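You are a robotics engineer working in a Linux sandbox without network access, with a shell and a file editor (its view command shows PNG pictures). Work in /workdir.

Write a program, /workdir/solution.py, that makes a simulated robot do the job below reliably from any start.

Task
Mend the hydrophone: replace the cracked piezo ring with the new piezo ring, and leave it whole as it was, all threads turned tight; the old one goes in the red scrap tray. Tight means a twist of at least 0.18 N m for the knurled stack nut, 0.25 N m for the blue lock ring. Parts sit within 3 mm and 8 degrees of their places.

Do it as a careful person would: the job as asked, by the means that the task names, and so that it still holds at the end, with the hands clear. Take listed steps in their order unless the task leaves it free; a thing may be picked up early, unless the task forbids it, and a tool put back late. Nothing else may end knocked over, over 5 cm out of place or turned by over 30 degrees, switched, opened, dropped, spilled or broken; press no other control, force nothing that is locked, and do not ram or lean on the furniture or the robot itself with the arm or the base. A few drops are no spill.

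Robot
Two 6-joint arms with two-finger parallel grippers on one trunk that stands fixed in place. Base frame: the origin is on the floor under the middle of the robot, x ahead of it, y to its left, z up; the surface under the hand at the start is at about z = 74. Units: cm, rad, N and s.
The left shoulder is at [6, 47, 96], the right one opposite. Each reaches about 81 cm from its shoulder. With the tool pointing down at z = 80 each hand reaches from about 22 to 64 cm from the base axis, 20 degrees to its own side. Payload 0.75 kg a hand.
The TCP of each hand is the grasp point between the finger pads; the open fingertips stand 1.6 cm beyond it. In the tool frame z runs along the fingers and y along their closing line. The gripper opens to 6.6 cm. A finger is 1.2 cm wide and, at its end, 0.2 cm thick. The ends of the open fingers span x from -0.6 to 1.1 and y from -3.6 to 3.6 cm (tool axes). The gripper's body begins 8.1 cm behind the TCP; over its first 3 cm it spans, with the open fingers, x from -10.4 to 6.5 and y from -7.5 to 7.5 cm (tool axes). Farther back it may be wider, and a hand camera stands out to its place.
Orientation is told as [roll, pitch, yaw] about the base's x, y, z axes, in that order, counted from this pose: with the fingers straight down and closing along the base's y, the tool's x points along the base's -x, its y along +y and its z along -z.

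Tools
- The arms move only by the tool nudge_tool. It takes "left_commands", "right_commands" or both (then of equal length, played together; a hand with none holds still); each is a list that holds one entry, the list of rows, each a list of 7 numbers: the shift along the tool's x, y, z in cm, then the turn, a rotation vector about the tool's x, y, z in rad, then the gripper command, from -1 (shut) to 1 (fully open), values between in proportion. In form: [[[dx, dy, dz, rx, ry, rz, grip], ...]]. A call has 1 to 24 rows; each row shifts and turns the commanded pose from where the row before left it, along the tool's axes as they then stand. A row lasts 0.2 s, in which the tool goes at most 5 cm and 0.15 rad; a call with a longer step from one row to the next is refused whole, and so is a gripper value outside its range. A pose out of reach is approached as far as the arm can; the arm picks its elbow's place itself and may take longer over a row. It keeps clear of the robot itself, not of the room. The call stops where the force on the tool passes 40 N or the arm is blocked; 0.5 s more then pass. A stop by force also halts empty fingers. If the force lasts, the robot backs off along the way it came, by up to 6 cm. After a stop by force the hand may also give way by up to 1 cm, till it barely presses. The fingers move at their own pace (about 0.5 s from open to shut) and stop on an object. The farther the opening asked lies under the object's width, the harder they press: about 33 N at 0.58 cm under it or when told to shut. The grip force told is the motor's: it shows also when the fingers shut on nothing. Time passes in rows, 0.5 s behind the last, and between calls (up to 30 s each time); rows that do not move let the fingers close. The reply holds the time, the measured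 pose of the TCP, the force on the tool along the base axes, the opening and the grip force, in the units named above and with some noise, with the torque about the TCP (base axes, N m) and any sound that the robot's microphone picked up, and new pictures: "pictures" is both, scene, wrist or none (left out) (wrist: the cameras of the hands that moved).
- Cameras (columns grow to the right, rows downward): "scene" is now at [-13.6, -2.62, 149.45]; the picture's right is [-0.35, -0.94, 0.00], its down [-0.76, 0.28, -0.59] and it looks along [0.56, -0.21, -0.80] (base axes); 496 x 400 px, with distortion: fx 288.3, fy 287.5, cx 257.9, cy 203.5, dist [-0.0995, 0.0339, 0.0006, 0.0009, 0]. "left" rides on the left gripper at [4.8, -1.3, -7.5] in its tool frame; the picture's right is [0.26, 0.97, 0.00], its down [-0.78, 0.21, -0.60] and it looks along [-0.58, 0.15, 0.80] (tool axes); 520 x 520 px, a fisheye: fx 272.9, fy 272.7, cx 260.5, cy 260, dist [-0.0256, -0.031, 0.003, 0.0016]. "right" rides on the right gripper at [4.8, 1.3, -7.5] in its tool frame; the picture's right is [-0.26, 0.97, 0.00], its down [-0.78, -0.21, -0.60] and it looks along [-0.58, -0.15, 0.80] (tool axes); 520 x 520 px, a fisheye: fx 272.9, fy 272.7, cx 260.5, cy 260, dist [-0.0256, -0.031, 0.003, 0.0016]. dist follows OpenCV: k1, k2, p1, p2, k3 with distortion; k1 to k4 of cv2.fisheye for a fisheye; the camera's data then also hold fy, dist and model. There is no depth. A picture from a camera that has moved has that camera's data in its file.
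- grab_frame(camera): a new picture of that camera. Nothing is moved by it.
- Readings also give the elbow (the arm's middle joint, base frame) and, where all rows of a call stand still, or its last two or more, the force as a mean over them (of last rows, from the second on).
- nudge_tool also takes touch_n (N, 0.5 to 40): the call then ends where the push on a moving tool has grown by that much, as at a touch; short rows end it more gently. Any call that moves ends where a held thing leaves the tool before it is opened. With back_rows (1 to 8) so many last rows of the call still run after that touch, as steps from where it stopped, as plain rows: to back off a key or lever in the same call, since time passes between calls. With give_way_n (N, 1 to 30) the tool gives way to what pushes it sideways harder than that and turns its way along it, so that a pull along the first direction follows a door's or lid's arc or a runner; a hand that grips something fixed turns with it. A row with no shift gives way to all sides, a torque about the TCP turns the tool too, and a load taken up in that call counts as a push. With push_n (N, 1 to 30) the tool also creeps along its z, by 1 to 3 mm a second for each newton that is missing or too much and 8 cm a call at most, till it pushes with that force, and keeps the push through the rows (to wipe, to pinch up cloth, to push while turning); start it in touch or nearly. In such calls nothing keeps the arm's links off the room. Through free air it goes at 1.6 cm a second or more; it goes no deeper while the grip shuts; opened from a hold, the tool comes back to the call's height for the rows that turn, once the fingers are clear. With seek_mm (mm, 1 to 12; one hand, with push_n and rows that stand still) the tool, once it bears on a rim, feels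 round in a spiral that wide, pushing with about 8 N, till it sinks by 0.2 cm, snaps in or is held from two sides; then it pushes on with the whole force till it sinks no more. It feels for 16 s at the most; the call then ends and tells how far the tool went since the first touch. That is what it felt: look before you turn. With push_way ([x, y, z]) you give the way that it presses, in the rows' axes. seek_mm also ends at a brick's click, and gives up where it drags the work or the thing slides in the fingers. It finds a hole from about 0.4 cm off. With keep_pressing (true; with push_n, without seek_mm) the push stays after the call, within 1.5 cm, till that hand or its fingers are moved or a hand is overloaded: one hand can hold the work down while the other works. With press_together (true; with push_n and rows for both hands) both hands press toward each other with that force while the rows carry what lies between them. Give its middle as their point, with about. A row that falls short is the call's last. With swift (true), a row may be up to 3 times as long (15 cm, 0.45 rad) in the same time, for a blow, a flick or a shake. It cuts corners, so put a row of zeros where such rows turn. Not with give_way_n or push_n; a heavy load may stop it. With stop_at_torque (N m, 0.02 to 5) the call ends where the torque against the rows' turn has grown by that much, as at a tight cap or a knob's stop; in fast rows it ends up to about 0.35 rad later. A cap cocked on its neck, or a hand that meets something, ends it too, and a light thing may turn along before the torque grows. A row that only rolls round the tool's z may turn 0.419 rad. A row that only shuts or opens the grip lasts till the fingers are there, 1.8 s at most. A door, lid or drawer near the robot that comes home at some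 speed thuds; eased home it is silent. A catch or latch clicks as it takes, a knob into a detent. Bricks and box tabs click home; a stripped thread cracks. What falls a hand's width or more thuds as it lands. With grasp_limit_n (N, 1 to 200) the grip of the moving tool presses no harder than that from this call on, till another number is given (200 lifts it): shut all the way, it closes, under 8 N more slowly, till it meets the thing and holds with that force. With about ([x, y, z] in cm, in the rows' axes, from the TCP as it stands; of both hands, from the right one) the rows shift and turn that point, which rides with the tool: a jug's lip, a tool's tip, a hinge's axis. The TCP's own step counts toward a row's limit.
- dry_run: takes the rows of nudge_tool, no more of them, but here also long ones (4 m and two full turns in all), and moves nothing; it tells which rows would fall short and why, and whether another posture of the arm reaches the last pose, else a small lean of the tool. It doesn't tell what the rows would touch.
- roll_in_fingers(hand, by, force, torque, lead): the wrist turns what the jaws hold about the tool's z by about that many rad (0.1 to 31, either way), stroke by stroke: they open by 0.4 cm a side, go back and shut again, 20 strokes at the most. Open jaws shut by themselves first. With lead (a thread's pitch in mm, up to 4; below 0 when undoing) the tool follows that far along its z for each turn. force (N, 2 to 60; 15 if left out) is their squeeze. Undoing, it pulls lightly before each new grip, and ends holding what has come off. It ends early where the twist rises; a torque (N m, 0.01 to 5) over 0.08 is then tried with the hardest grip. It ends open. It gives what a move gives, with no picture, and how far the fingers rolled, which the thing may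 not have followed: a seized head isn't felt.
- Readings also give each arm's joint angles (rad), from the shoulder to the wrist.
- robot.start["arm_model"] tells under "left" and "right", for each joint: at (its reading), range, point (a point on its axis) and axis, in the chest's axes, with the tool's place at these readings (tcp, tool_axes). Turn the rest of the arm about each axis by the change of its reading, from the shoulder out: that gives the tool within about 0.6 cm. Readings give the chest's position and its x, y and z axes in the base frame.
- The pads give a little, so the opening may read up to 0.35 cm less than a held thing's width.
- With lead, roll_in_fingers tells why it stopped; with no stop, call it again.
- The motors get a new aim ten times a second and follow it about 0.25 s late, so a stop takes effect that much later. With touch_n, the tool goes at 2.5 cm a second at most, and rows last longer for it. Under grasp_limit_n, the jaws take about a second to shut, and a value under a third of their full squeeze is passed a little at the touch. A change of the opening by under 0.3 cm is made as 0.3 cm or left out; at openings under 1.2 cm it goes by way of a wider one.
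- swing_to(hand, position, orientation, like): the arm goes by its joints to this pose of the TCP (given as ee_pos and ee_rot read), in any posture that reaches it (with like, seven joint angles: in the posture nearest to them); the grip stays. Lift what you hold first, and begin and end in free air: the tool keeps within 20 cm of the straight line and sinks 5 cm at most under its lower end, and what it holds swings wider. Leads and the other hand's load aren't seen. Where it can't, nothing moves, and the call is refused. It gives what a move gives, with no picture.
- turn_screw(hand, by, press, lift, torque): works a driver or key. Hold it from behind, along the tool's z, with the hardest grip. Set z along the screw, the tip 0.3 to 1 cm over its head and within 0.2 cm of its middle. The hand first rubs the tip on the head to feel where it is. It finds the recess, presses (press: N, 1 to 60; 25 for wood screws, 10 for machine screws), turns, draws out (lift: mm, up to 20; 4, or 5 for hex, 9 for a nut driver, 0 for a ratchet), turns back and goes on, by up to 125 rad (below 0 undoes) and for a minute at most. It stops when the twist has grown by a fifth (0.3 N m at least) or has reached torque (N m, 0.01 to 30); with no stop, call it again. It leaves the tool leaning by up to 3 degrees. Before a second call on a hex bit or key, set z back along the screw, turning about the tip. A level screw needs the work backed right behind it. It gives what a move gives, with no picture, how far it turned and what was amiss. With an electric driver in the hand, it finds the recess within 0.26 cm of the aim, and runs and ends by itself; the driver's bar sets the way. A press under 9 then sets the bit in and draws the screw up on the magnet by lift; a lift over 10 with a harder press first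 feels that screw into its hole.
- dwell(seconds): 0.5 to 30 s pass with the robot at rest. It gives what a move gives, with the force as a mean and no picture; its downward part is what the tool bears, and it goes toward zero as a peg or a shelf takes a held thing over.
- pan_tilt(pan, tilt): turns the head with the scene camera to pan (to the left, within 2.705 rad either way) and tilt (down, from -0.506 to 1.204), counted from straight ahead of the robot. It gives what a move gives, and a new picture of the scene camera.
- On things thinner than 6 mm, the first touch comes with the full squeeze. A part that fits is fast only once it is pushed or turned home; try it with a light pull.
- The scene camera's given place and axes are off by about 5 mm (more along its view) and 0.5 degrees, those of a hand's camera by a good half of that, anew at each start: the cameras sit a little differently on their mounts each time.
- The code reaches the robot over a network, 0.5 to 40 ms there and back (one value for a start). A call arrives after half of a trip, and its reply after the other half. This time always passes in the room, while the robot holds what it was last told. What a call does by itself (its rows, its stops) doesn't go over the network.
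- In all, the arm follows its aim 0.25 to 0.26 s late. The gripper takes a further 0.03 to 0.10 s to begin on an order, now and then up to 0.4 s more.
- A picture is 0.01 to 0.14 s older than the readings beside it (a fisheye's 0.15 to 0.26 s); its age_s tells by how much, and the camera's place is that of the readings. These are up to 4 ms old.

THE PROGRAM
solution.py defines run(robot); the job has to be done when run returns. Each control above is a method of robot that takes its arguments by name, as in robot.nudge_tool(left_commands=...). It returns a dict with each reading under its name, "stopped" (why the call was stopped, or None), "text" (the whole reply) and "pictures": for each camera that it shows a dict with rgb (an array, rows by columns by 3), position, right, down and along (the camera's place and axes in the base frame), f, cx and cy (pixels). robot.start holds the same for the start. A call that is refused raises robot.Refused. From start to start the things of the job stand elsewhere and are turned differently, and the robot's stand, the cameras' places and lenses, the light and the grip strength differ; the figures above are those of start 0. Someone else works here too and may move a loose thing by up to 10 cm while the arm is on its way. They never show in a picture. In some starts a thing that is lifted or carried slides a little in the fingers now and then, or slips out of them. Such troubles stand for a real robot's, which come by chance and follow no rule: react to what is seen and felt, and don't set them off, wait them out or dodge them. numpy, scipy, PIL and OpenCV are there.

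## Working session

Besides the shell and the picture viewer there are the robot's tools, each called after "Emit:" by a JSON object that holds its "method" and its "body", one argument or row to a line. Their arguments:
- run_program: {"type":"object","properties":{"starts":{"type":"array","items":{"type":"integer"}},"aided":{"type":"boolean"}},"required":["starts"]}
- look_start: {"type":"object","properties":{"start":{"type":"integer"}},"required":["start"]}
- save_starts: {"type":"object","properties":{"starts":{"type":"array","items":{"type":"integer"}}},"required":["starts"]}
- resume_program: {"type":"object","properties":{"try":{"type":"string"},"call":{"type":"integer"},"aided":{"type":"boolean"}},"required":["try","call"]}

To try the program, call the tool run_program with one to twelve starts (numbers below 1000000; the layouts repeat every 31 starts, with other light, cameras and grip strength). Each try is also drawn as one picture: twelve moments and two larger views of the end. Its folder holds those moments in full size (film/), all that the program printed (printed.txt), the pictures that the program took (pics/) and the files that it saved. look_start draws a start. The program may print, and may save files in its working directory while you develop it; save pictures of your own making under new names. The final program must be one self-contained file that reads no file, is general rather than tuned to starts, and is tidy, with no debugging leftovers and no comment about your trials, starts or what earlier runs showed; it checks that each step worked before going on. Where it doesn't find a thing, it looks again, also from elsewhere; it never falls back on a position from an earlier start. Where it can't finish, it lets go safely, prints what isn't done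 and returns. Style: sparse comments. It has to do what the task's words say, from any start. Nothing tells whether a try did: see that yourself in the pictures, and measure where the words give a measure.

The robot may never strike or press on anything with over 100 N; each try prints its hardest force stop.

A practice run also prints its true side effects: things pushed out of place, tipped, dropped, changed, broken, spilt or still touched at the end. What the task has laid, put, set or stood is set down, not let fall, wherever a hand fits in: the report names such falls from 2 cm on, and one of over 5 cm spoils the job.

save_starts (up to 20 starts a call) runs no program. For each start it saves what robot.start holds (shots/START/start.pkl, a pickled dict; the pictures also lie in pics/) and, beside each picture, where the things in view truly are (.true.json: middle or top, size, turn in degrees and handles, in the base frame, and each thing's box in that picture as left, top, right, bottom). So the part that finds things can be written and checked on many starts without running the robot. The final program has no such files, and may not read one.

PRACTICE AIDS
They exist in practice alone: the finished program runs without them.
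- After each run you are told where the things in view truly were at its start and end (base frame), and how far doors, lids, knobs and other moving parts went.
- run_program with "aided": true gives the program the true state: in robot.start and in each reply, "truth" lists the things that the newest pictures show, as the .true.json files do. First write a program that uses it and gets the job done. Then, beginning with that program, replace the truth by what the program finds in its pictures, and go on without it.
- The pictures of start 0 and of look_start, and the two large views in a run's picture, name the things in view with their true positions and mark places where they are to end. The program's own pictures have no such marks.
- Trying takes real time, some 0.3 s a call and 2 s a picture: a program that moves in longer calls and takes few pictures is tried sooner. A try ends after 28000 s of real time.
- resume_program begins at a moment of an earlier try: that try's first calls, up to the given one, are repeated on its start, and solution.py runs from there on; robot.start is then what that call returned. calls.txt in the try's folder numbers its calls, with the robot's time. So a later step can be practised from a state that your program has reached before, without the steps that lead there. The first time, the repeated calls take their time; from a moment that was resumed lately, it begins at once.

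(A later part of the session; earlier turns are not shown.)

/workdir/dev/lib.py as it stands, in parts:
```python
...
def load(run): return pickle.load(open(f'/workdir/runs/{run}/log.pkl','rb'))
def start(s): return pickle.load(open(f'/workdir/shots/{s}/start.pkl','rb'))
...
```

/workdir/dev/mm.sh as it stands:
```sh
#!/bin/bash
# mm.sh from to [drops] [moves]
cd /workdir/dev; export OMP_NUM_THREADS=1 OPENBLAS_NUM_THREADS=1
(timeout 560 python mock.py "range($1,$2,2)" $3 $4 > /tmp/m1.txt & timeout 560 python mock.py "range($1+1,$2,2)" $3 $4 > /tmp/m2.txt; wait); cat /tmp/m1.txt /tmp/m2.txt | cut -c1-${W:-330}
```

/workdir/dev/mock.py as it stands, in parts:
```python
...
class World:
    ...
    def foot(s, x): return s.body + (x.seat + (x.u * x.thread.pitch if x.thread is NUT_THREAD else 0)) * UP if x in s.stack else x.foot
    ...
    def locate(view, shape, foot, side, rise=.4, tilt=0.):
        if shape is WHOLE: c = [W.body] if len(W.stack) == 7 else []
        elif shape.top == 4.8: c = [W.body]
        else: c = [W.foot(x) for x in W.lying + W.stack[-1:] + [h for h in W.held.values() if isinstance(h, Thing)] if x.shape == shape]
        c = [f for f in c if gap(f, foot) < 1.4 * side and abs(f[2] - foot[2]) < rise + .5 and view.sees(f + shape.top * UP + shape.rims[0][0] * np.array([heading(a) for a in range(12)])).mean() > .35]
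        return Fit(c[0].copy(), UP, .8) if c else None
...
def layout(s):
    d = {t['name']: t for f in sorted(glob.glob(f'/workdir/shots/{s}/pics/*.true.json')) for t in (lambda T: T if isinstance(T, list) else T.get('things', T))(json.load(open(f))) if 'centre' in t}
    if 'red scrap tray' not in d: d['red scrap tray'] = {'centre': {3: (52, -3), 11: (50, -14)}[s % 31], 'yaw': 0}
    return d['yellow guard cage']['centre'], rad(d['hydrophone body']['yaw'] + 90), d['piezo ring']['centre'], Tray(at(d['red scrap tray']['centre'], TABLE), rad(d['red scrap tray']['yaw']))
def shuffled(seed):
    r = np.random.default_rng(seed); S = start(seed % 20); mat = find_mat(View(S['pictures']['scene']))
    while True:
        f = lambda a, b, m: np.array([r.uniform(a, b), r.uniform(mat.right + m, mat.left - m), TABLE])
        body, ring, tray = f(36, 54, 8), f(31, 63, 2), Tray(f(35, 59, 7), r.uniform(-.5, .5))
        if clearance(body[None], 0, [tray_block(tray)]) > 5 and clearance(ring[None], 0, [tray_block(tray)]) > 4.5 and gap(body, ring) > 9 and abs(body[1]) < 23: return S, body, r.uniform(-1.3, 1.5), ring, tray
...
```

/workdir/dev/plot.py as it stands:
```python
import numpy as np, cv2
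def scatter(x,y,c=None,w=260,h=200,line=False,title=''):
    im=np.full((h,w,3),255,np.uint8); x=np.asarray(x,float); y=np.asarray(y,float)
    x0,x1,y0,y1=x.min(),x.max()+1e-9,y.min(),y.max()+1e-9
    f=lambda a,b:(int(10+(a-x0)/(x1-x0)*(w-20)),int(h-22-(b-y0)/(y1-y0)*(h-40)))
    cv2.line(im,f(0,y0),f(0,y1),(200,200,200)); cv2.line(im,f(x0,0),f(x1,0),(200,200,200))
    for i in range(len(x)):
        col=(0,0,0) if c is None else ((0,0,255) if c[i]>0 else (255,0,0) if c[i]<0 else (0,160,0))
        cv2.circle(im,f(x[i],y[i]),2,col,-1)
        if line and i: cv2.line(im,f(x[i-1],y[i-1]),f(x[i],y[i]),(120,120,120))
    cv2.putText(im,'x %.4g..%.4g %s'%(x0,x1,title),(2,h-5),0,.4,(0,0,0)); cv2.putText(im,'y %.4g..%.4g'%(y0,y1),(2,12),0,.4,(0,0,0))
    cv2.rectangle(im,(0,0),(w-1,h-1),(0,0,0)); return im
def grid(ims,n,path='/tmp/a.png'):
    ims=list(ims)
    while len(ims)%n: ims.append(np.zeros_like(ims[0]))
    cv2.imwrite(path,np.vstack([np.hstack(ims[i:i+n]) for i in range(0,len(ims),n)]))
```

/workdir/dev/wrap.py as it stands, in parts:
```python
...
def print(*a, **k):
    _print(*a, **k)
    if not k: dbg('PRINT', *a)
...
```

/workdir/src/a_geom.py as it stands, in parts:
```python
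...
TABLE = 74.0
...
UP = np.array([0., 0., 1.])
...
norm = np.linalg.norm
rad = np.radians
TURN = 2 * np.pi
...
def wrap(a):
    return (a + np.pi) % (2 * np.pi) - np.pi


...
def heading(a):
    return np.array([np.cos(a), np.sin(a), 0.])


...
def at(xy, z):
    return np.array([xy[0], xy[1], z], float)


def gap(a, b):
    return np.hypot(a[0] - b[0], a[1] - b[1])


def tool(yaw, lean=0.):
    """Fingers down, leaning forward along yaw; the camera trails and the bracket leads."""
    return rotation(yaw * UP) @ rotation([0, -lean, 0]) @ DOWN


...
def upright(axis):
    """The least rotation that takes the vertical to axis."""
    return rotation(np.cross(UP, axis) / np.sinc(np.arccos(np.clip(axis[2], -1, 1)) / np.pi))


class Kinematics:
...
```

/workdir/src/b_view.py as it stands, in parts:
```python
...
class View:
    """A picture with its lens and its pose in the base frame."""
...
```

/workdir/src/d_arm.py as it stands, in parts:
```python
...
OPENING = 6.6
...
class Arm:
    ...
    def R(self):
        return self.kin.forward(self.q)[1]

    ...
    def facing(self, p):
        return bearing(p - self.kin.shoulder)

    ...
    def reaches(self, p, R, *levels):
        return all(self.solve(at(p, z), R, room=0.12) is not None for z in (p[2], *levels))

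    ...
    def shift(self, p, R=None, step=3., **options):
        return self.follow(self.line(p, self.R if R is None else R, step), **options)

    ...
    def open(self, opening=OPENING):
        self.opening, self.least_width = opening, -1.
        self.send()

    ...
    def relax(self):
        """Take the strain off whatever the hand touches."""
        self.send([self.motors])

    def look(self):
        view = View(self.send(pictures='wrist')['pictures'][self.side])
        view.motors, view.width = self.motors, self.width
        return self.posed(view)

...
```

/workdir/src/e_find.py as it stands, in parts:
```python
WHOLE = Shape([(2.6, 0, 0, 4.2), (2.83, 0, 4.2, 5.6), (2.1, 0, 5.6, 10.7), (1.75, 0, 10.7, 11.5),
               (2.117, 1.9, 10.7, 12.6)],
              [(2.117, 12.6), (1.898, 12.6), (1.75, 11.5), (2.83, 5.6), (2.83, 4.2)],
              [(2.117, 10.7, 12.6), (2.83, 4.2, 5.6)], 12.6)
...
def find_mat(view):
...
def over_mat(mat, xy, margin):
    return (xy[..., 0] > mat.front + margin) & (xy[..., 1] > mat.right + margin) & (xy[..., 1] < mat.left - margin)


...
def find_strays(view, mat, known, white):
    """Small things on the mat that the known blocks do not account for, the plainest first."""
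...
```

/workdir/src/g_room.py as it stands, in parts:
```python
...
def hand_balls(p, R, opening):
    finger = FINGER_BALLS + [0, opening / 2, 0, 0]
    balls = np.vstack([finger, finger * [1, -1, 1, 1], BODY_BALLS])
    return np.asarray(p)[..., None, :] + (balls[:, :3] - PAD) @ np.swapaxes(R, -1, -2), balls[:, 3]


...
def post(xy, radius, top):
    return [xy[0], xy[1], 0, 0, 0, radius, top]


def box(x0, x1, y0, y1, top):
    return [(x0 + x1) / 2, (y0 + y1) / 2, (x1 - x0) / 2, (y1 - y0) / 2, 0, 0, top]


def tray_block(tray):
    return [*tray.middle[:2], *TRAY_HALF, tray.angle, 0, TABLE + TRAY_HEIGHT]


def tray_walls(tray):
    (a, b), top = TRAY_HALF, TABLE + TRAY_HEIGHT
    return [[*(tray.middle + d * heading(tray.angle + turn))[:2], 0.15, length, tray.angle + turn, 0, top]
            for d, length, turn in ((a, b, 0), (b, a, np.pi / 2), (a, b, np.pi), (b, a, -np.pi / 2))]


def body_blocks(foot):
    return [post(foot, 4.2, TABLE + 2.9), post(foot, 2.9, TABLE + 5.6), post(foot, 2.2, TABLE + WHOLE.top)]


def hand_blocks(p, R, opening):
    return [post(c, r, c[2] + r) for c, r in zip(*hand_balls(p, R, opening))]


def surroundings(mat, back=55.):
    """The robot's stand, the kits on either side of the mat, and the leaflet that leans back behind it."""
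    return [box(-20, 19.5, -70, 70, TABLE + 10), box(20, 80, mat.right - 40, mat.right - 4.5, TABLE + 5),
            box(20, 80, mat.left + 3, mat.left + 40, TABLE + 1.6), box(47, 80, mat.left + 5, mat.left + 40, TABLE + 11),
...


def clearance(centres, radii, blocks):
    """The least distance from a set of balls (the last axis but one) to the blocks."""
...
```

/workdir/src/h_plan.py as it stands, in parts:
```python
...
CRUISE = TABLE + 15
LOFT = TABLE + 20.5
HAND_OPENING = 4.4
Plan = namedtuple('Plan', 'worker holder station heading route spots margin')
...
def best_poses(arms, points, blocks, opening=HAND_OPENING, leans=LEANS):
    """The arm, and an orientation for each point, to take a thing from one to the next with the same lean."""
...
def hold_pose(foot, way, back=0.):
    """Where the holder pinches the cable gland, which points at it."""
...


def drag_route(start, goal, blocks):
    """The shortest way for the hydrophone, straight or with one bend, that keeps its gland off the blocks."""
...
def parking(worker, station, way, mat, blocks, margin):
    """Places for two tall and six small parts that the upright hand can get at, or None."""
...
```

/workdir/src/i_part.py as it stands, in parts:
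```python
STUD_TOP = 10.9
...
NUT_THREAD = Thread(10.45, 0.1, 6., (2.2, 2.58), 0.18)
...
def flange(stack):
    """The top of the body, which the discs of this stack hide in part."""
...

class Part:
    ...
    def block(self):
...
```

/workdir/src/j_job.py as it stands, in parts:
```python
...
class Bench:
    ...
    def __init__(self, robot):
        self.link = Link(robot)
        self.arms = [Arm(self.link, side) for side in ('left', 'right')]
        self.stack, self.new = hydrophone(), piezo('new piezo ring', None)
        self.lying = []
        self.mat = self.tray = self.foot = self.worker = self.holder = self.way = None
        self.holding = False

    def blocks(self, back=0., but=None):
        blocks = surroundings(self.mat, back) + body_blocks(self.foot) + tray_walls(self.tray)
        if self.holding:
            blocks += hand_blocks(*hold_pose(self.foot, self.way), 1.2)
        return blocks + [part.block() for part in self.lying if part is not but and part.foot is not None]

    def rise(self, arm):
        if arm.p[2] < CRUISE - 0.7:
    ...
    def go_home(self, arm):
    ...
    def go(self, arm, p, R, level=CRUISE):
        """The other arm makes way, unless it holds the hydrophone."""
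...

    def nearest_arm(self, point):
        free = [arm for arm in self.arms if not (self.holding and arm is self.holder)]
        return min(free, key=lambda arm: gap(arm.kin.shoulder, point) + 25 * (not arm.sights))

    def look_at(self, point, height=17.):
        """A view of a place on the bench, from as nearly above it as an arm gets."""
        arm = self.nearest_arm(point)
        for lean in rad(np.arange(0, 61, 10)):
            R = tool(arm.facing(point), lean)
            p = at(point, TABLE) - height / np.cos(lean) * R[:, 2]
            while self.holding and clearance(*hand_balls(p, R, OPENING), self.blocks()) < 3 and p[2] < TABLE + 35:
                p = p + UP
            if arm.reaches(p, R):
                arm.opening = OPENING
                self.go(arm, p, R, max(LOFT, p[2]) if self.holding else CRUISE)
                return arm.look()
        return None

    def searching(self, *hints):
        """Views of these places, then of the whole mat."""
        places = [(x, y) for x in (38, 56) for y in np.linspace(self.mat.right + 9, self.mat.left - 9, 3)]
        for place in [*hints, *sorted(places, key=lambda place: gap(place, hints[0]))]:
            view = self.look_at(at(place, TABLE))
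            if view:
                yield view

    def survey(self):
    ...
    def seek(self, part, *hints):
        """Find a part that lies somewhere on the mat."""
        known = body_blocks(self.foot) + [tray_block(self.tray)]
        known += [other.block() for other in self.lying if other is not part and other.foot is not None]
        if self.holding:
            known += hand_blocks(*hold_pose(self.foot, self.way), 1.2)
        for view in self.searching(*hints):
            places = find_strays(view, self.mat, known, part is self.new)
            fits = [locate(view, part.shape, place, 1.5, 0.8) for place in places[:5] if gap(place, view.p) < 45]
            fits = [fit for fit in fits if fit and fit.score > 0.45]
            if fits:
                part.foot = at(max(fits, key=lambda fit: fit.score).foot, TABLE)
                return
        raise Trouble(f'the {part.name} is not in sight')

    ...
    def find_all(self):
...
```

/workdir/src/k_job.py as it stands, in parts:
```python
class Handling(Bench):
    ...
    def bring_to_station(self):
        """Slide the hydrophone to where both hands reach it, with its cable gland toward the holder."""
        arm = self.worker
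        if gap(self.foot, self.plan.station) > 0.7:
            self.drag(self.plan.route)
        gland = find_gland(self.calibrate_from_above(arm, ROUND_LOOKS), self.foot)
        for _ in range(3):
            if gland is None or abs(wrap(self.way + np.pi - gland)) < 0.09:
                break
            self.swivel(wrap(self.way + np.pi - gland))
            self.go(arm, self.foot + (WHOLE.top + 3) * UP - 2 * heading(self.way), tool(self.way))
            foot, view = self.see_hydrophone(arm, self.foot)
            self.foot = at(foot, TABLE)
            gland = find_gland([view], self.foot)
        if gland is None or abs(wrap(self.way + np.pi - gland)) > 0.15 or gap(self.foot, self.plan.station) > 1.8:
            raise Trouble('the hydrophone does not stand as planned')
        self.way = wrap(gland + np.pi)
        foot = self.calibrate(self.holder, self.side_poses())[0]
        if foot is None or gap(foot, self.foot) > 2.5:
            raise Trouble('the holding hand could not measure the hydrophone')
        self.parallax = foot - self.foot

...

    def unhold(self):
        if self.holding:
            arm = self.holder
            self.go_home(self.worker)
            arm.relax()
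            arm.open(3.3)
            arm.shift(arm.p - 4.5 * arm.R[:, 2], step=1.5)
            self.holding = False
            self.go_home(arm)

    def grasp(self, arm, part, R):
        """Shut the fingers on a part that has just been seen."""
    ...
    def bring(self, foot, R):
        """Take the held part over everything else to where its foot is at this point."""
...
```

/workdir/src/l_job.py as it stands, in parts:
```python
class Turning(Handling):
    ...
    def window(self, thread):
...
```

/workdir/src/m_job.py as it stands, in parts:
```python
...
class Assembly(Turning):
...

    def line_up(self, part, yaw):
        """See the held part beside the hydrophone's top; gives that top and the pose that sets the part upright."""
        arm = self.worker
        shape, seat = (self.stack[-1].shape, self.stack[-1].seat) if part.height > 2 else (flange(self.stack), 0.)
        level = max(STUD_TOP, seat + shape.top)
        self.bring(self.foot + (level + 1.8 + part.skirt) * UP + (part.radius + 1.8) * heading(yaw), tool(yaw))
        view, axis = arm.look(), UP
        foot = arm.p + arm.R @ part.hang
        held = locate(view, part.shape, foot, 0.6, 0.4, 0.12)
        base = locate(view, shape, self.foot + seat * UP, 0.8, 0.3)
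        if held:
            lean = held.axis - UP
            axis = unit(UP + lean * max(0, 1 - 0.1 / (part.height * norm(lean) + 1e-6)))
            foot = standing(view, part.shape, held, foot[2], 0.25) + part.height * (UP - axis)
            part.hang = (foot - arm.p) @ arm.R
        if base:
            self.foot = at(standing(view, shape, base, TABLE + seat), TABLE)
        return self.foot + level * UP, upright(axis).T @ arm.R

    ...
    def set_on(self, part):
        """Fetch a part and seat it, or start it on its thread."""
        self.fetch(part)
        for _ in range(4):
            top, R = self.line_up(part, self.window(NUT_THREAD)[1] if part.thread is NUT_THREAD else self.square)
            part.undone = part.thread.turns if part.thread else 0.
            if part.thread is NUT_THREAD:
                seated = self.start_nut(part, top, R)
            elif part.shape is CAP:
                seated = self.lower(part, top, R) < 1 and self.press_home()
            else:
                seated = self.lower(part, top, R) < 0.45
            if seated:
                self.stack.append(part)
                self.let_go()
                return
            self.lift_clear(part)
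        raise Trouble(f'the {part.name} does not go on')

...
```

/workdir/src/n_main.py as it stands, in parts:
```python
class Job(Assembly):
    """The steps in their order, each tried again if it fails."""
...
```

```bash
cd /workdir && python - <<'E'
import re
def sub(f, a, b):
    s=open(f).read(); assert a in s, (f, a); open(f,'w').write(s.replace(a,b))
sub('src/g_room.py', '''def body_blocks(foot):
    return [post(foot, 4.2, TABLE + 2.9), post(foot, 2.9, TABLE + 5.6), post(foot, 2.2, TABLE + WHOLE.top)]
''', '''def body_blocks(foot, gland=None):
    stub = post(foot, 4.2, TABLE + 2.9) if gland is None else post(foot + 3.3 * heading(gland), 0.9, TABLE + 2.9)
    return [stub, post(foot, 2.8, TABLE + 5.6), post(foot, 2.2, TABLE + WHOLE.top)]
''')
sub('src/h_plan.py', "LOFT = TABLE + 20.5\n", "")
sub('src/j_job.py', "self.mat = self.tray = self.foot = self.worker = self.holder = self.way = None", "self.mat = self.tray = self.foot = self.gland = self.worker = self.holder = self.way = None")
sub('src/j_job.py', "blocks = surroundings(self.mat, back) + body_blocks(self.foot) + tray_walls(self.tray)", "blocks = surroundings(self.mat, back) + body_blocks(self.foot, self.gland) + tray_walls(self.tray)")
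sub('src/j_job.py', '''            while self.holding and clearance(*hand_balls(p, R, OPENING), self.blocks()) < 3 and p[2] < TABLE + 35:
                p = p + UP
            if arm.reaches(p, R):
                arm.opening = OPENING
                self.go(arm, p, R, max(LOFT, p[2]) if self.holding else CRUISE)
                return arm.look()
''', '''            path = np.linspace(at(arm.p, p[2]), p, 12)
            if self.holding and clearance(*hand_balls(path, R, OPENING), self.blocks()).min() < 1.5:
                continue
            if arm.reaches(p, R):
                arm.opening = OPENING
                self.go(arm, p, R, p[2] if self.holding else CRUISE)
                return arm.look()
''')
sub('src/j_job.py', '''        for place in [*hints, *sorted(places, key=lambda place: gap(place, hints[0]))]:
            view = self.look_at(at(place, TABLE))
            if view:
                yield view
''', '''        if self.holding:
            yield from filter(None, map(self.look_at, hints))
            self.unhold()
        yield from filter(None, map(self.look_at, [*hints, *sorted(places, key=lambda place: gap(place, hints[0]))]))
''')
sub('src/j_job.py', "    def nearest_arm(self, point):", '''    def unhold(self):
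        if self.holding:
            arm = self.holder
            self.go_home(self.worker)
            arm.relax()
            arm.open(3.3)
            arm.shift(arm.p - 4.5 * arm.R[:, 2], step=1.5)
            self.holding = False
            self.go_home(arm)

    def nearest_arm(self, point):''')
sub('src/k_job.py', '''    def unhold(self):
        if self.holding:
            arm = self.holder
            self.go_home(self.worker)
            arm.relax()
            arm.open(3.3)
            arm.shift(arm.p - 4.5 * arm.R[:, 2], step=1.5)
            self.holding = False
            self.go_home(arm)

''', '')
sub('src/j_job.py', '''        known = body_blocks(self.foot) + [tray_block(self.tray)]
        known += [other.block() for other in self.lying if other is not part and other.foot is not None]
        if self.holding:
            known += hand_blocks(*hold_pose(self.foot, self.way), 1.2)
        for view in self.searching(*hints):
            places = find_strays(view, self.mat, known, part is self.new)
            fits = [locate(view, part.shape, place, 1.5, 0.8) for place in places[:5] if gap(place, view.p) < 45]
            fits = [fit for fit in fits if fit and fit.score > 0.45]
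''', '''        for view in self.searching(*hints):
            known = self.blocks(99., part)[4:] if self.gland else body_blocks(self.foot) + [tray_block(self.tray)]
            places = find_strays(view, self.mat, known, part is self.new)[:5]
            if part.lost is not None:
                places += [self.foot + (3.2 + part.radius) * heading(a) for a in np.arange(10) * TURN / 10]
            fits = [locate(view, part.shape, place, 1.5, 0.8) for place in places if gap(place, view.p) < 45]
            fits = [fit for fit in fits if fit and fit.score > 0.45 and clearance(fit.foot[None], 0.8, known) > 0]
''')
sub('src/j_job.py', '''    def blocks(self, back=0., but=None):
        blocks = surroundings(self.mat, back) + body_blocks(self.foot, self.gland) + tray_walls(self.tray)
        if self.holding:
            blocks += hand_blocks(*hold_pose(self.foot, self.way), 1.2)
        return blocks + [part.block() for part in self.lying if part is not but and part.foot is not None]
''', '''    def things(self, but=None):
        blocks = body_blocks(self.foot, self.gland) + tray_walls(self.tray)
        if self.holding:
            blocks += hand_blocks(*hold_pose(self.foot, self.way), 1.2)
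        return blocks + [part.block() for part in self.lying if part is not but and part.foot is not None]

    def blocks(self, back=0., but=None):
        return surroundings(self.mat, back) + self.things(but)
''')
sub('src/j_job.py', "known = self.blocks(99., part)[4:] if self.gland else body_blocks(self.foot) + [tray_block(self.tray)]", "known = self.things(part) + [tray_block(self.tray)] * (part.lost is None)")
sub('src/k_job.py', "        self.way = wrap(gland + np.pi)\n", "        self.gland, self.way = gland, wrap(gland + np.pi)\n")
sub('src/n_main.py', "        self.lying = []\n        self.find_all()", "        self.lying, self.gland = [], None\n        self.find_all()")
sub('src/m_job.py', '''    def line_up(self, part, yaw):
        """See the held part beside the hydrophone's top; gives that top and the pose that sets the part upright."""
        arm = self.worker
        shape, seat = (self.stack[-1].shape, self.stack[-1].seat) if part.height > 2 else (flange(self.stack), 0.)
        level = max(STUD_TOP, seat + shape.top)
        self.bring(self.foot + (level + 1.8 + part.skirt) * UP + (part.radius + 1.8) * heading(yaw), tool(yaw))
''', '''    def line_up(self, part):
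        """See the held part beside the hydrophone's top; gives that top and the pose that sets the part upright."""
        arm, tall = self.worker, part.height > 2
        shape, seat = (self.stack[-1].shape, self.stack[-1].seat) if tall else (flange(self.stack), 0.)
        level = max(STUD_TOP, seat + shape.top)
        inward = np.sign(self.square - arm.facing(self.foot))
        for turn in np.arange(0.45 * tall, 1.5, 0.3):
            yaw = self.window(part.thread)[1] if part.thread is NUT_THREAD else self.square + inward * turn
            beside = self.foot + (level + 1.8 + part.skirt) * UP + (part.radius + 1.8) * heading(yaw)
            if arm.reaches(at(beside, CRUISE) + part.grip, tool(yaw)):
                break
        self.bring(beside, tool(yaw))
''')
sub('src/m_job.py', "top, R = self.line_up(part, self.window(NUT_THREAD)[1] if part.thread is NUT_THREAD else self.square)", "top, R = self.line_up(part)")
E
dev/mm.sh 0 20
```

```text
0 OK  t=744 n=452 cpu 19 back 0.0 {'parts': (0.03, 422)}
2 OK  t=735 n=450 cpu 18 back 0.0 {}
4 OK  t=746 n=457 cpu 18 back 0.0 {}
6 OK  t=727 n=444 cpu 31 back 0.0 {'parts': (0.03, 417)}
8 OK  t=756 n=449 cpu 16 back 0.1 {}
10 OK  t=741 n=451 cpu 15 back 0.0 {}
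12 OK  t=712 n=436 cpu 14 back 0.8 {'room': (-0.07, 65), 'parts': (0.09, 420)}
14 OK  t=713 n=429 cpu 15 back 0.0 {}
16 OK  t=773 n=459 cpu 17 back 0.0 {}
18 OK  t=756 n=453 cpu 14 back 0.0 {'parts': (-0.54, 426)}
1 OK  t=663 n=395 cpu 17 back 1.7 {}
3 OK  t=653 n=396 cpu 13 back 0.0 {'room': (-2.42, 66), 'parts': (-0.6, 370)}
5 OK  t=696 n=416 cpu 18 back 0.1 {'hands': (0.42, 302), 'parts': (-0.45, 389)}
7 OK  t=690 n=415 cpu 21 back 0.0 {'parts': (-0.37, 388)}
9 OK  t=670 n=405 cpu 16 back 0.0 {}
11 OK  t=650 n=394 cpu 12 back 0.0 {'hands': (0.4, 279)}
13 OK  t=619 n=373 cpu 14 back 0.0 {'parts': (-0.54, 357)}
15 OK  t=617 n=384 cpu 14 back 0.1 {'parts': (-0.52, 358)}
17 OK  t=643 n=389 cpu 13 back 0.0 {}
19 OK  t=681 n=406 cpu 15 back 0.0 {}
```

```bash
cd /workdir && python - <<'E'
def sub(f, a, b):
    s=open(f).read(); assert a in s, (f, a); open(f,'w').write(s.replace(a,b))
sub('src/j_job.py', '''            if arm.reaches(p, R):
                arm.opening = OPENING
                self.go(arm, p, R, p[2]''', '''            if arm.reaches(p, R):
                self.rise(arm)
                arm.opening = OPENING
                self.go(arm, p, R, p[2]''')
E
dev/mm.sh 100 140 0 0.03
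```

```text
100 BAD t=121 n=97 cpu 6 back 0.0 {} TA: there is no room to work on the hydrophone. Stopped: there is no room to work on the hydrophone.
102 OK  t=711 n=441 cpu 14 back 1.1 {}
104 BAD t=332 n=189 cpu 6 back 0.1 {}  line 178, in put_on
    self.set_on(part)
    ~~~~~~~~~~~^^^^^^
  File "/workdir/src/m_job.py", line 157, in set_on
    self.fetch(part)
    ~~~~~~~~~~^^^^^^
  File "/workdir/src/k_job.py", line 236, in fetch
    self.seek(part, part.foot)
    ~~~~~~~~~^^^^^^^^^^^^^^^^^
  File "/workdir/src/j_job.py", line 107, in seek
    for view in self.searching(*hints):
                ~~~~~~~~~~~~~~^^^^^^^^
  File "/workdir/src/j_job.py", line 81, in searching
    yield from filter(None, map(self.look_at, [*hints, *sorted(places, key=lambda place: gap(place, hints[0]))]))
  File "/workdir/src/j_job.py", line 63, in look_at
    R = tool(arm.facing(point), lean)
             ~~~~~~~~~~^^^^^^^
  File "/workdir/src/d_arm.py", line 82, in facing
    return bearing(p - self.kin.shoulder)
                   ~~^~~~~~~~~~~~~~~~~~~
ValueError: operands could not be broadcast together with shapes (2,) (3,) 

106 OK  t=780 n=472 cpu 15 back 0.0 {}
108 OK  t=714 n=441 cpu 19 back 0.1 {}
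110 OK  t=781 n=465 cpu 22 back 0.0 {'hands': (0.41, 359)}
112 BAD t=608 n=351 cpu 14 back 6.4 {} TA: the right hand cannot reach [46.3 -7.  95. ]. TA: the right hand cannot reach [46.3 -7.  95.5]. Stopped: the right hand cannot reach [46.3 -7.  95.5]. While letting go: the right hand cannot reach [46.3 -7.  95.5].
114 BAD t=140 n=102 cpu 6 back 0.0 {} TA: there is no room to work on the hydrophone. Stopped: there is no room to work on the hydrophone.
116 BAD t=122 n=97 cpu 6 back 0.0 {} TA: there is no room to work on the hydrophone. Stopped: there is no room to work on the hydrophone.
118 OK  t=737 n=449 cpu 15 back 0.0 {'parts': (-2.4, 160)}
120 OK  t=790 n=475 cpu 18 back 0.0 {'hands': (0.43, 358)}
122 OK  t=764 n=461 cpu 21 back 0.0 {}
124 OK  t=733 n=448 cpu 14 back 0.0 {}
126 OK  t=751 n=454 cpu 28 back 0.0 {}
128 OK  t=719 n=442 cpu 17 back 0.0 {'room': (-2.7, 70)}
130 OK  t=734 n=453 cpu 17 back 0.0 {'hands': (0.45, 399)}
132 OK  t=738 n=450 cpu 19 back 0.0 {}
134 BAD t=593 n=339 cpu 15 back 9.1 {} TA: the right hand cannot reach [ 53.7 -11.   95. ]. TA: the right hand cannot reach [ 53.7 -11.   95.5]. Stopped: the right hand cannot reach [ 53.7 -11.   95.5]. While letting go: the right hand cannot reach [ 53.7 -11.   95.5].
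136 OK  t=750 n=453 cpu 17 back 0.0 {'parts': (0.03, 424)}
138 OK  t=710 n=433 cpu 15 back 7.5 {}
101 BAD t=128 n=97 cpu 23 back 0.0 {} TA: there is no room to work on the hydrophone. Stopped: there is no room to work on the hydrophone.
103 OK  t=630 n=389 cpu 12 back 0.0 {'parts': (-2.65, 187), 'load': (-1.88, 156)}
105 BAD t=125 n=97 cpu 22 back 0.0 {} TA: there is no room to work on the hydrophone. Stopped: there is no room to work on the hydrophone.
107 OK  t=634 n=379 cpu 20 back 0.0 {}
109 BAD t=127 n=97 cpu 170 back 0.0 {} TA: there is no room to work on the hydrophone. Stopped: there is no room to work on the hydrophone.
111 OK  t=648 n=384 cpu 26 back 0.0 {'hands': (0.42, 290)}
113 OK  t=681 n=408 cpu 18 back 0.0 {}
115 OK  t=636 n=386 cpu 17 back 0.0 {}
117 OK  t=692 n=414 cpu 25 back 0.0 {'room': (-2.7, 72), 'hands': (0.42, 298)}
119 OK  t=601 n=358 cpu 14 back 0.0 {}
121 OK  t=678 n=408 cpu 13 back 0.0 {}
123 BAD t=124 n=97 cpu 3 back 0.0 {} TA: there is no room to work on the hydrophone. Stopped: there is no room to work on the hydrophone.
125 OK  t=636 n=385 cpu 13 back 0.0 {}
127 OK  t=635 n=390 cpu 15 back 0.0 {'parts': (-0.54, 178), 'load': (-0.56, 178)}
129 OK  t=634 n=389 cpu 18 back 0.0 {'hands': (0.41, 295), 'parts': (-4.08, 157), 'load': (-2.6, 157)}
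131 OK  t=667 n=404 cpu 21 back 0.1 {'hands': (0.4, 299)}
133 BAD t=319 n=182 cpu 9 back 22.9 {'parts': (-0.26, 149), 'load': (-0.69, 149)}  line 178, in put_on
    self.set_on(part)
    ~~~~~~~~~~~^^^^^^
  File "/workdir/src/m_job.py", line 157, in set_on
    self.fetch(part)
    ~~~~~~~~~~^^^^^^
  File "/workdir/src/k_job.py", line 236, in fetch
    self.seek(part, part.foot)
    ~~~~~~~~~^^^^^^^^^^^^^^^^^
  File "/workdir/src/j_job.py", line 107, in seek
    for view in self.searching(*hints):
                ~~~~~~~~~~~~~~^^^^^^^^
  File "/workdir/src/j_job.py", line 81, in searching
    yield from filter(None, map(self.look_at, [*hints, *sorted(places, key=lambda place: gap(place, hints[0]))]))
  File "/workdir/src/j_job.py", line 63, in look_at
    R = tool(arm.facing(point), lean)
             ~~~~~~~~~~^^^^^^^
  File "/workdir/src/d_arm.py", line 82, in facing
    return bearing(p - self.kin.shoulder)
                   ~~^~~~~~~~~~~~~~~~~~~
ValueError: operands could not be broadcast together with shapes (2,) (3,) 

135 OK  t=667 n=404 cpu 18 back 0.0 {}
137 OK  t=621 n=378 cpu 14 back 1.2 {'parts': (-0.03, 370)}
139 OK  t=632 n=389 cpu 14 back 0.0 {}
```

```bash
cd /workdir && ls runs | tr '\n' ' ' && cat > dev/shoves.py <<'E'
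from lib import *
for d in sorted(glob.glob('/workdir/runs/%s*/log.pkl' % (sys.argv[1] if len(sys.argv) > 1 else ''))):
    try: L = pickle.load(open(d, 'rb'))
    except Exception: continue
    last = {}
    for i, (n, k, r) in enumerate(L):
        for t in r.get('truth', []):
            if 'centre' not in t or t['centre'][2] > 79 and 'cap' not in t['name']: continue
            c = np.array(t['centre']); key = t['name']
            if key in last and gap(c, last[key][1]) > 1.5:
                i0, c0 = last[key]
                hands = [(j, a, np.array(L[j][2][a + '_ee_pos']), L[j][2][a + '_grip_width']) for j in range(i0, i + 1) for a in ('left', 'right') if a + '_ee_pos' in L[j][2]]
                j, a, p, w = min(hands, key=lambda h: norm(h[2] - c0))
                if norm(p - c0) > 5.5 and 'hydrophone b' not in key and 'lock' not in key: print(d.split('/')[3], key, '#%d->%d' % (i0, i), c0, '->', c, 'nearest', j, a, p, w, 't', t['tilt'])
            last[key] = i, c
E
cd dev && python shoves.py | cut -c1-200 | head -40
```

```text
002_start1 003_start1 004_start1 004_start4 006_start1 007_start1 008_start1 009_start1 010_start1 011_start1 012_start1 013_start1 014_start1 015_start1 016_start1 017_start1 018_start1 019_start1 020_start1 021_start1 022_start1 022_start4 023_start1 024_start10 024_start13 024_start19 024_start4 025_start1 026_start1 027_start1 028_start1 029_start1 030_start1 031_start1 032_start1 033_start1 034_start1 035_start1 036_start1 004_start1 microphone foot #0->0 [ 38.1 -42.9  76.4] -> [ 31.1 -42.9  76.4] nearest 0 right [ 36.45 -20.43 104.64] 6.6 t 0
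004_start1 microphone foot #0->0 [ 31.1 -42.9  76.4] -> [ 45.1 -42.9  76.4] nearest 0 right [ 36.45 -20.43 104.64] 6.6 t 0
004_start1 microphone foot #0->1 [ 45.1 -42.9  76.4] -> [ 38.1 -42.9  76.4] nearest 0 right [ 36.45 -20.43 104.64] 6.6 t 0
004_start1 microphone foot #1->1 [ 38.1 -42.9  76.4] -> [ 31.1 -42.9  76.4] nearest 1 right [ 36.46 -20.4  104.64] 6.6 t 0
004_start1 microphone foot #1->1 [ 31.1 -42.9  76.4] -> [ 45.1 -42.9  76.4] nearest 1 right [ 36.46 -20.4  104.64] 6.6 t 0
004_start1 microphone foot #1->2 [ 45.1 -42.9  76.4] -> [ 38.1 -42.9  76.4] nearest 2 right [ 39.91 -15.56  95.52] 6.6 t 0
004_start1 microphone foot #2->2 [ 38.1 -42.9  76.4] -> [ 45.1 -42.9  76.4] nearest 2 right [ 39.91 -15.56  95.52] 6.6 t 0
004_start1 microphone foot #2->2 [ 45.1 -42.9  76.4] -> [ 31.1 -42.9  76.4] nearest 2 right [ 39.91 -15.56  95.52] 6.6 t 0
004_start1 microphone foot #2->3 [ 31.1 -42.9  76.4] -> [ 38.1 -42.9  76.4] nearest 2 right [ 39.91 -15.56  95.52] 6.6 t 0
004_start1 microphone foot #3->3 [ 38.1 -42.9  76.4] -> [ 45.1 -42.9  76.4] nearest 3 right [ 39.94 -15.53  95.52] 6.6 t 0
004_start1 microphone foot #3->3 [ 45.1 -42.9  76.4] -> [ 31.1 -42.9  76.4] nearest 3 right [ 39.94 -15.53  95.52] 6.6 t 0
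004_start1 microphone foot #3->4 [ 31.1 -42.9  76.4] -> [ 38.1 -42.9  76.4] nearest 4 right [ 39.89 -15.59  95.04] 6.6 t 0
004_start1 microphone foot #4->4 [ 38.1 -42.9  76.4] -> [ 45.1 -42.9  76.4] nearest 4 right [ 39.89 -15.59  95.04] 6.6 t 0
004_start1 microphone foot #4->4 [ 45.1 -42.9  76.4] -> [ 31.1 -42.9  76.4] nearest 4 right [ 39.89 -15.59  95.04] 6.6 t 0
004_start1 microphone foot #4->5 [ 31.1 -42.9  76.4] -> [ 38.1 -42.9  76.4] nearest 5 right [ 39.66 -15.8   94.5 ] 6.6 t 0
004_start1 microphone foot #5->5 [ 38.1 -42.9  76.4] -> [ 45.1 -42.9  76.4] nearest 5 right [ 39.66 -15.8   94.5 ] 6.6 t 0
004_start1 microphone foot #5->5 [ 45.1 -42.9  76.4] -> [ 31.1 -42.9  76.4] nearest 5 right [ 39.66 -15.8   94.5 ] 6.6 t 0
004_start1 microphone foot #5->6 [ 31.1 -42.9  76.4] -> [ 38.1 -42.9  76.4] nearest 6 right [ 39.64 -15.8   94.5 ] 6.6 t 0
004_start1 microphone foot #6->6 [ 38.1 -42.9  76.4] -> [ 45.1 -42.9  76.4] nearest 6 right [ 39.64 -15.8   94.5 ] 6.6 t 0
004_start1 microphone foot #6->6 [ 45.1 -42.9  76.4] -> [ 31.1 -42.9  76.4] nearest 6 right [ 39.64 -15.8   94.5 ] 6.6 t 0
004_start1 microphone foot #7->7 [ 31.1 -42.9  76.4] -> [ 38.1 -42.9  76.4] nearest 7 right [ 30.7  -14.2   95.88] 6.6 t 0
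004_start1 microphone foot #7->7 [ 38.1 -42.9  76.4] -> [ 45.1 -42.9  76.4] nearest 7 right [ 30.7  -14.2   95.88] 6.6 t 0
004_start1 microphone foot #7->8 [ 45.1 -42.9  76.4] -> [ 31.1 -42.9  76.4] nearest 8 right [ 30.69 -14.22  95.87] 6.6 t 0
004_start1 microphone foot #8->8 [ 31.1 -42.9  76.4] -> [ 38.1 -42.9  76.4] nearest 8 right [ 30.69 -14.22  95.87] 6.6 t 0
004_start1 microphone foot #8->8 [ 38.1 -42.9  76.4] -> [ 45.1 -42.9  76.4] nearest 8 right [ 30.69 -14.22  95.87] 6.6 t 0
004_start1 microphone foot #8->9 [ 45.1 -42.9  76.4] -> [ 31.1 -42.9  76.4] nearest 8 right [ 30.69 -14.22  95.87] 6.6 t 0
004_start1 microphone foot #9->9 [ 31.1 -42.9  76.4] -> [ 38.1 -42.9  76.4] nearest 9 right [ 30.6  -14.26  95.9 ] 6.6 t 0
004_start1 microphone foot #9->9 [ 38.1 -42.9  76.4] -> [ 45.1 -42.9  76.4] nearest 9 right [ 30.6  -14.26  95.9 ] 6.6 t 0
004_start1 microphone foot #9->10 [ 45.1 -42.9  76.4] -> [ 31.1 -42.9  76.4] nearest 9 right [ 30.6  -14.26  95.9 ] 6.6 t 0
004_start1 microphone foot #10->10 [ 31.1 -42.9  76.4] -> [ 38.1 -42.9  76.4] nearest 10 right [ 30.34 -14.25  95.87] 6.6 t 0
004_start1 microphone foot #10->10 [ 38.1 -42.9  76.4] -> [ 45.1 -42.9  76.4] nearest 10 right [ 30.34 -14.25  95.87] 6.6 t 0
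004_start1 microphone foot #10->11 [ 45.1 -42.9  76.4] -> [ 31.1 -42.9  76.4] nearest 11 right [ 30.33 -14.27  95.86] 6.6 t 0
004_start1 microphone foot #11->11 [ 31.1 -42.9  76.4] -> [ 38.1 -42.9  76.4] nearest 11 right [ 30.33 -14.27  95.86] 6.6 t 0
004_start1 microphone foot #11->11 [ 38.1 -42.9  76.4] -> [ 45.1 -42.9  76.4] nearest 11 right [ 30.33 -14.27  95.86] 6.6 t 0
004_start1 microphone foot #11->12 [ 45.1 -42.9  76.4] -> [ 38.1 -42.9  76.4] nearest 12 right [ 37.37 -19.46  98.57] 6.6 t 0
004_start1 microphone foot #12->12 [ 38.1 -42.9  76.4] -> [ 31.1 -42.9  76.4] nearest 12 right [ 37.37 -19.46  98.57] 6.6 t 0
004_start1 microphone foot #12->12 [ 31.1 -42.9  76.4] -> [ 45.1 -42.9  76.4] nearest 12 right [ 37.37 -19.46  98.57] 6.6 t 0
004_start1 microphone foot #12->13 [ 45.1 -42.9  76.4] -> [ 38.1 -42.9  76.4] nearest 12 right [ 37.37 -19.46  98.57] 6.6 t 0
004_start1 microphone foot #13->13 [ 38.1 -42.9  76.4] -> [ 31.1 -42.9  76.4] nearest 13 right [ 37.42 -19.42  98.56] 6.6 t 0
004_start1 microphone foot #13->13 [ 31.1 -42.9  76.4] -> [ 45.1 -42.9  76.4] nearest 13 right [ 37.42 -19.42  98.56] 6.6 t 0Traceback (most recent call last):
  File "/workdir/dev/shoves.py", line 14, in <module>
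    if norm(p - c0) > 5.5 and 'hydrophone b' not in key and 'lock' not in key: print(d.split('/')[3], key, '#%d->%d' % (i0, i), c0, '->', c, 'nearest', j, a, p, w, 't', t['tilt'])
                                                                               ~~~~~^^^^^^^^^^^^^^^^^^^^^^^^^^^^^^^^^^^^^^^^^^^^^^^^^^^^^^^^^^^^^^^^^^^^^^^^^^^^^^^^^^^^^^^^^^^^^^^
BrokenPipeError: [Errno 32] Broken pipe
```

```bash
cd /workdir && rm dev/shoves.py && cd dev && cat > /tmp/q.py <<'E'
import sys; sys.path.insert(0,'/workdir/dev')
from mock import *
for s in range(20):
    b,g,r,t=layout(s); S=start(s); m=find_mat(View(S['pictures']['scene']))
    print(s,'body',np.round(b[:2]),'ring',np.round(r[:2]),'tray',np.round(t.middle[:2]),round(np.degrees(t.angle)),'mat',np.round(m), 'sh', np.round(Kinematics(S,'left').shoulder))
for s in (100,114,116,101,105,109,123):
    S,b,g,r,t=shuffled(s); m=find_mat(View(S['pictures']['scene']))
    print(s,'body',np.round(b[:2]),'ring',np.round(r[:2]),'tray',np.round(t.middle[:2]),round(np.degrees(t.angle)),'mat',np.round(m))
E
python /tmp/q.py
```

```text
0 body [ 52. -16.] ring [43. -1.] tray [53.  2.] 165 mat [ 29. -31.  23.] sh [ 6. 47. 96.]
1 body [45. -7.] ring [50.  6.] tray [40.  3.] -177 mat [ 24. -35.  20.] sh [ 6. 47. 96.]
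2 body [46. -5.] ring [49.  5.] tray [36.  8.] 93 mat [ 24. -25.  30.] sh [ 6. 47. 96.]
3 body [ 47. -18.] ring [ 66. -20.] tray [52. -3.] 0 mat [ 30. -46.   8.] sh [ 6. 47. 96.]
4 body [37.  9.] ring [51.  2.] tray [42. -6.] -95 mat [ 25. -37.  18.] sh [ 6. 47. 96.]
5 body [45. -2.] ring [46. 21.] tray [52.  9.] 6 mat [ 30. -32.  24.] sh [ 6. 47. 96.]
6 body [37. 16.] ring [55. -2.] tray [51. 12.] 179 mat [ 26. -31.  24.] sh [ 6. 47. 96.]
7 body [38. 10.] ring [49.  7.] tray [54. -8.] 178 mat [ 30. -40.  14.] sh [ 6. 47. 96.]
8 body [ 50. -16.] ring [50.  0.] tray [39.  7.] -57 mat [ 24. -40.  14.] sh [ 6. 47. 96.]
9 body [ 45. -14.] ring [ 54. -10.] tray [43. 13.] 119 mat [ 25. -36.  18.] sh [ 6. 47. 96.]
10 body [ 46. -15.] ring [36. 12.] tray [46.  0.] 96 mat [ 24. -30.  25.] sh [ 6. 47. 96.]
11 body [40.  1.] ring [32. 14.] tray [ 50. -14.] 0 mat [ 24. -26.  29.] sh [ 6. 47. 96.]
12 body [37. -8.] ring [61. -6.] tray [50. -1.] 96 mat [ 25. -40.  14.] sh [ 6. 47. 96.]
13 body [ 45. -18.] ring [40.  6.] tray [56. -5.] 173 mat [ 23. -46.   9.] sh [ 6. 47. 96.]
14 body [38. -4.] ring [ 56. -13.] tray [54.  2.] -41 mat [ 25. -37.  18.] sh [ 6. 47. 96.]
15 body [42. 11.] ring [40. 29.] tray [57. 11.] -5 mat [ 24. -26.  28.] sh [ 6. 47. 96.]
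16 body [52. -9.] ring [39. 10.] tray [58. 20.] -115 mat [ 30. -32.  23.] sh [ 6. 47. 96.]
17 body [ 44. -22.] ring [34.  2.] tray [49. -6.] 24 mat [ 25. -39.  16.] sh [ 6. 47. 96.]
18 body [ 49. -14.] ring [48. -3.] tray [58.  1.] -172 mat [ 30. -47.   8.] sh [ 6. 47. 96.]
19 body [ 53. -13.] ring [ 45. -14.] tray [56.  4.] -77 mat [ 24. -47.   9.] sh [ 6. 47. 96.]
100 body [52.  3.] ring [37. 20.] tray [42.  1.] 5 mat [ 29. -31.  23.]
114 body [45.  6.] ring [ 34. -27.] tray [35. -7.] -19 mat [ 25. -37.  18.]
116 body [39. 10.] ring [62. 19.] tray [47. -0.] -11 mat [ 30. -32.  23.]
101 body [ 53. -13.] ring [56. -3.] tray [42.  9.] 21 mat [ 24. -35.  20.]
105 body [47. 15.] ring [34. -4.] tray [ 45. -16.] 22 mat [ 30. -32.  24.]
109 body [38. -3.] ring [55. 10.] tray [ 37. -18.] 23 mat [ 25. -36.  18.]
123 body [ 53. -14.] ring [60. -1.] tray [40. -4.] 13 mat [ 30. -46.   8.]
```

```bash
cd /workdir/dev && cat > /tmp/q.py <<'E'
import sys; sys.path.insert(0,'/workdir/dev')
from mock import *
from collections import Counter
def why(arms, mat, foot, tray, ring, margin=0.6):
    C=Counter()
    fixed = surroundings(mat) + [tray_block(tray)]
    loose = [tray_block(tray), post(ring, 1.4, TABLE + 1.4), box(0, mat.front, -70, 70, TABLE + 1)]
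    stations = np.array([at((x, y), TABLE) for x in np.arange(32, 50.1, 1.5) for y in np.arange(-34, 24, 1.5)])
    stations = stations[over_mat(mat, stations, 6)]
    choices = [(0, worker, holder, station)
               for worker, holder in (arms, arms[::-1]) for station in stations
               if gap(foot, worker.kin.shoulder) < 67 and 40 < gap(station, worker.kin.shoulder) < 54.5
               and 50 < gap(station, holder.kin.shoulder) < 69]
    for _, worker, holder, station in choices:
        w=worker.side[0]
        if clearance(station[None], 4.2, loose) < margin: C[w,'loose']+=1; continue
        for way in holder.facing(station) + rad([36, -36]):
            hand = [hold_pose(station, way + turn, back) for turn in (-0.1, 0.1) for back in (0, 4)]
            if min(clearance(*hand_balls(p, R, 3.3), fixed) for p, R in hand) < margin / 2: C[w,'hand']+=1; continue
            if not all(holder.reaches(p, R) for p, R in hand): C[w,'hreach']+=1; continue
            if not drag_route(foot, station, loose): C[w,'route']+=1; continue
            blocks = fixed + body_blocks(station) + [loose[1]] + hand_blocks(*hold_pose(station, way), 1.2)
            if not parking(worker, station, way, mat, blocks, margin): C[w,'park']+=1; continue
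            if not best_poses(arms, [ring + 0.4 * UP], surroundings(mat, ring[0] + 3) + [loose[0]] + body_blocks(station))[0]: C[w,'ring']+=1; continue
            C[w,'ok']+=1
    return dict(C)
for s in (100,114,116,101,105,109,123):
    S,b,g,r,t=shuffled(s); m=find_mat(View(S['pictures']['scene'])); W=World(S,b,g,r,t,s); j=Job(W)
    print(s,why(j.arms,m,b,t,r), [round(gap(b,a.kin.shoulder)) for a in j.arms],[round(gap(r,a.kin.shoulder)) for a in j.arms])
E
python /tmp/q.py
```

```text
100 {('l', 'loose'): 23, ('l', 'hand'): 20} [64, 68] [41, 74]
114 {('l', 'loose'): 5, ('l', 'hand'): 89, ('l', 'park'): 3, ('l', 'hreach'): 2, ('r', 'hand'): 2, ('r', 'loose'): 65} [57, 66] [79, 35]
116 {('l', 'loose'): 11, ('l', 'hand'): 26, ('r', 'hand'): 27, ('r', 'loose'): 10, ('r', 'route'): 1} [49, 66] [62, 86]
101 {('r', 'hand'): 128, ('r', 'ok'): 4} [76, 58] [71, 67]
105 {('l', 'loose'): 1, ('l', 'hand'): 49, ('l', 'park'): 13, ('l', 'hreach'): 2} [52, 75] [58, 52]
109 {('l', 'hand'): 80, ('l', 'park'): 19, ('l', 'ok'): 1, ('l', 'hreach'): 2, ('r', 'loose'): 33, ('r', 'hand'): 34, ('r', 'route'): 2, ('r', 'ok'): 32} [60, 54] [62, 76]
123 {('r', 'hand'): 2, ('r', 'loose'): 33} [77, 57] [72, 71]
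```

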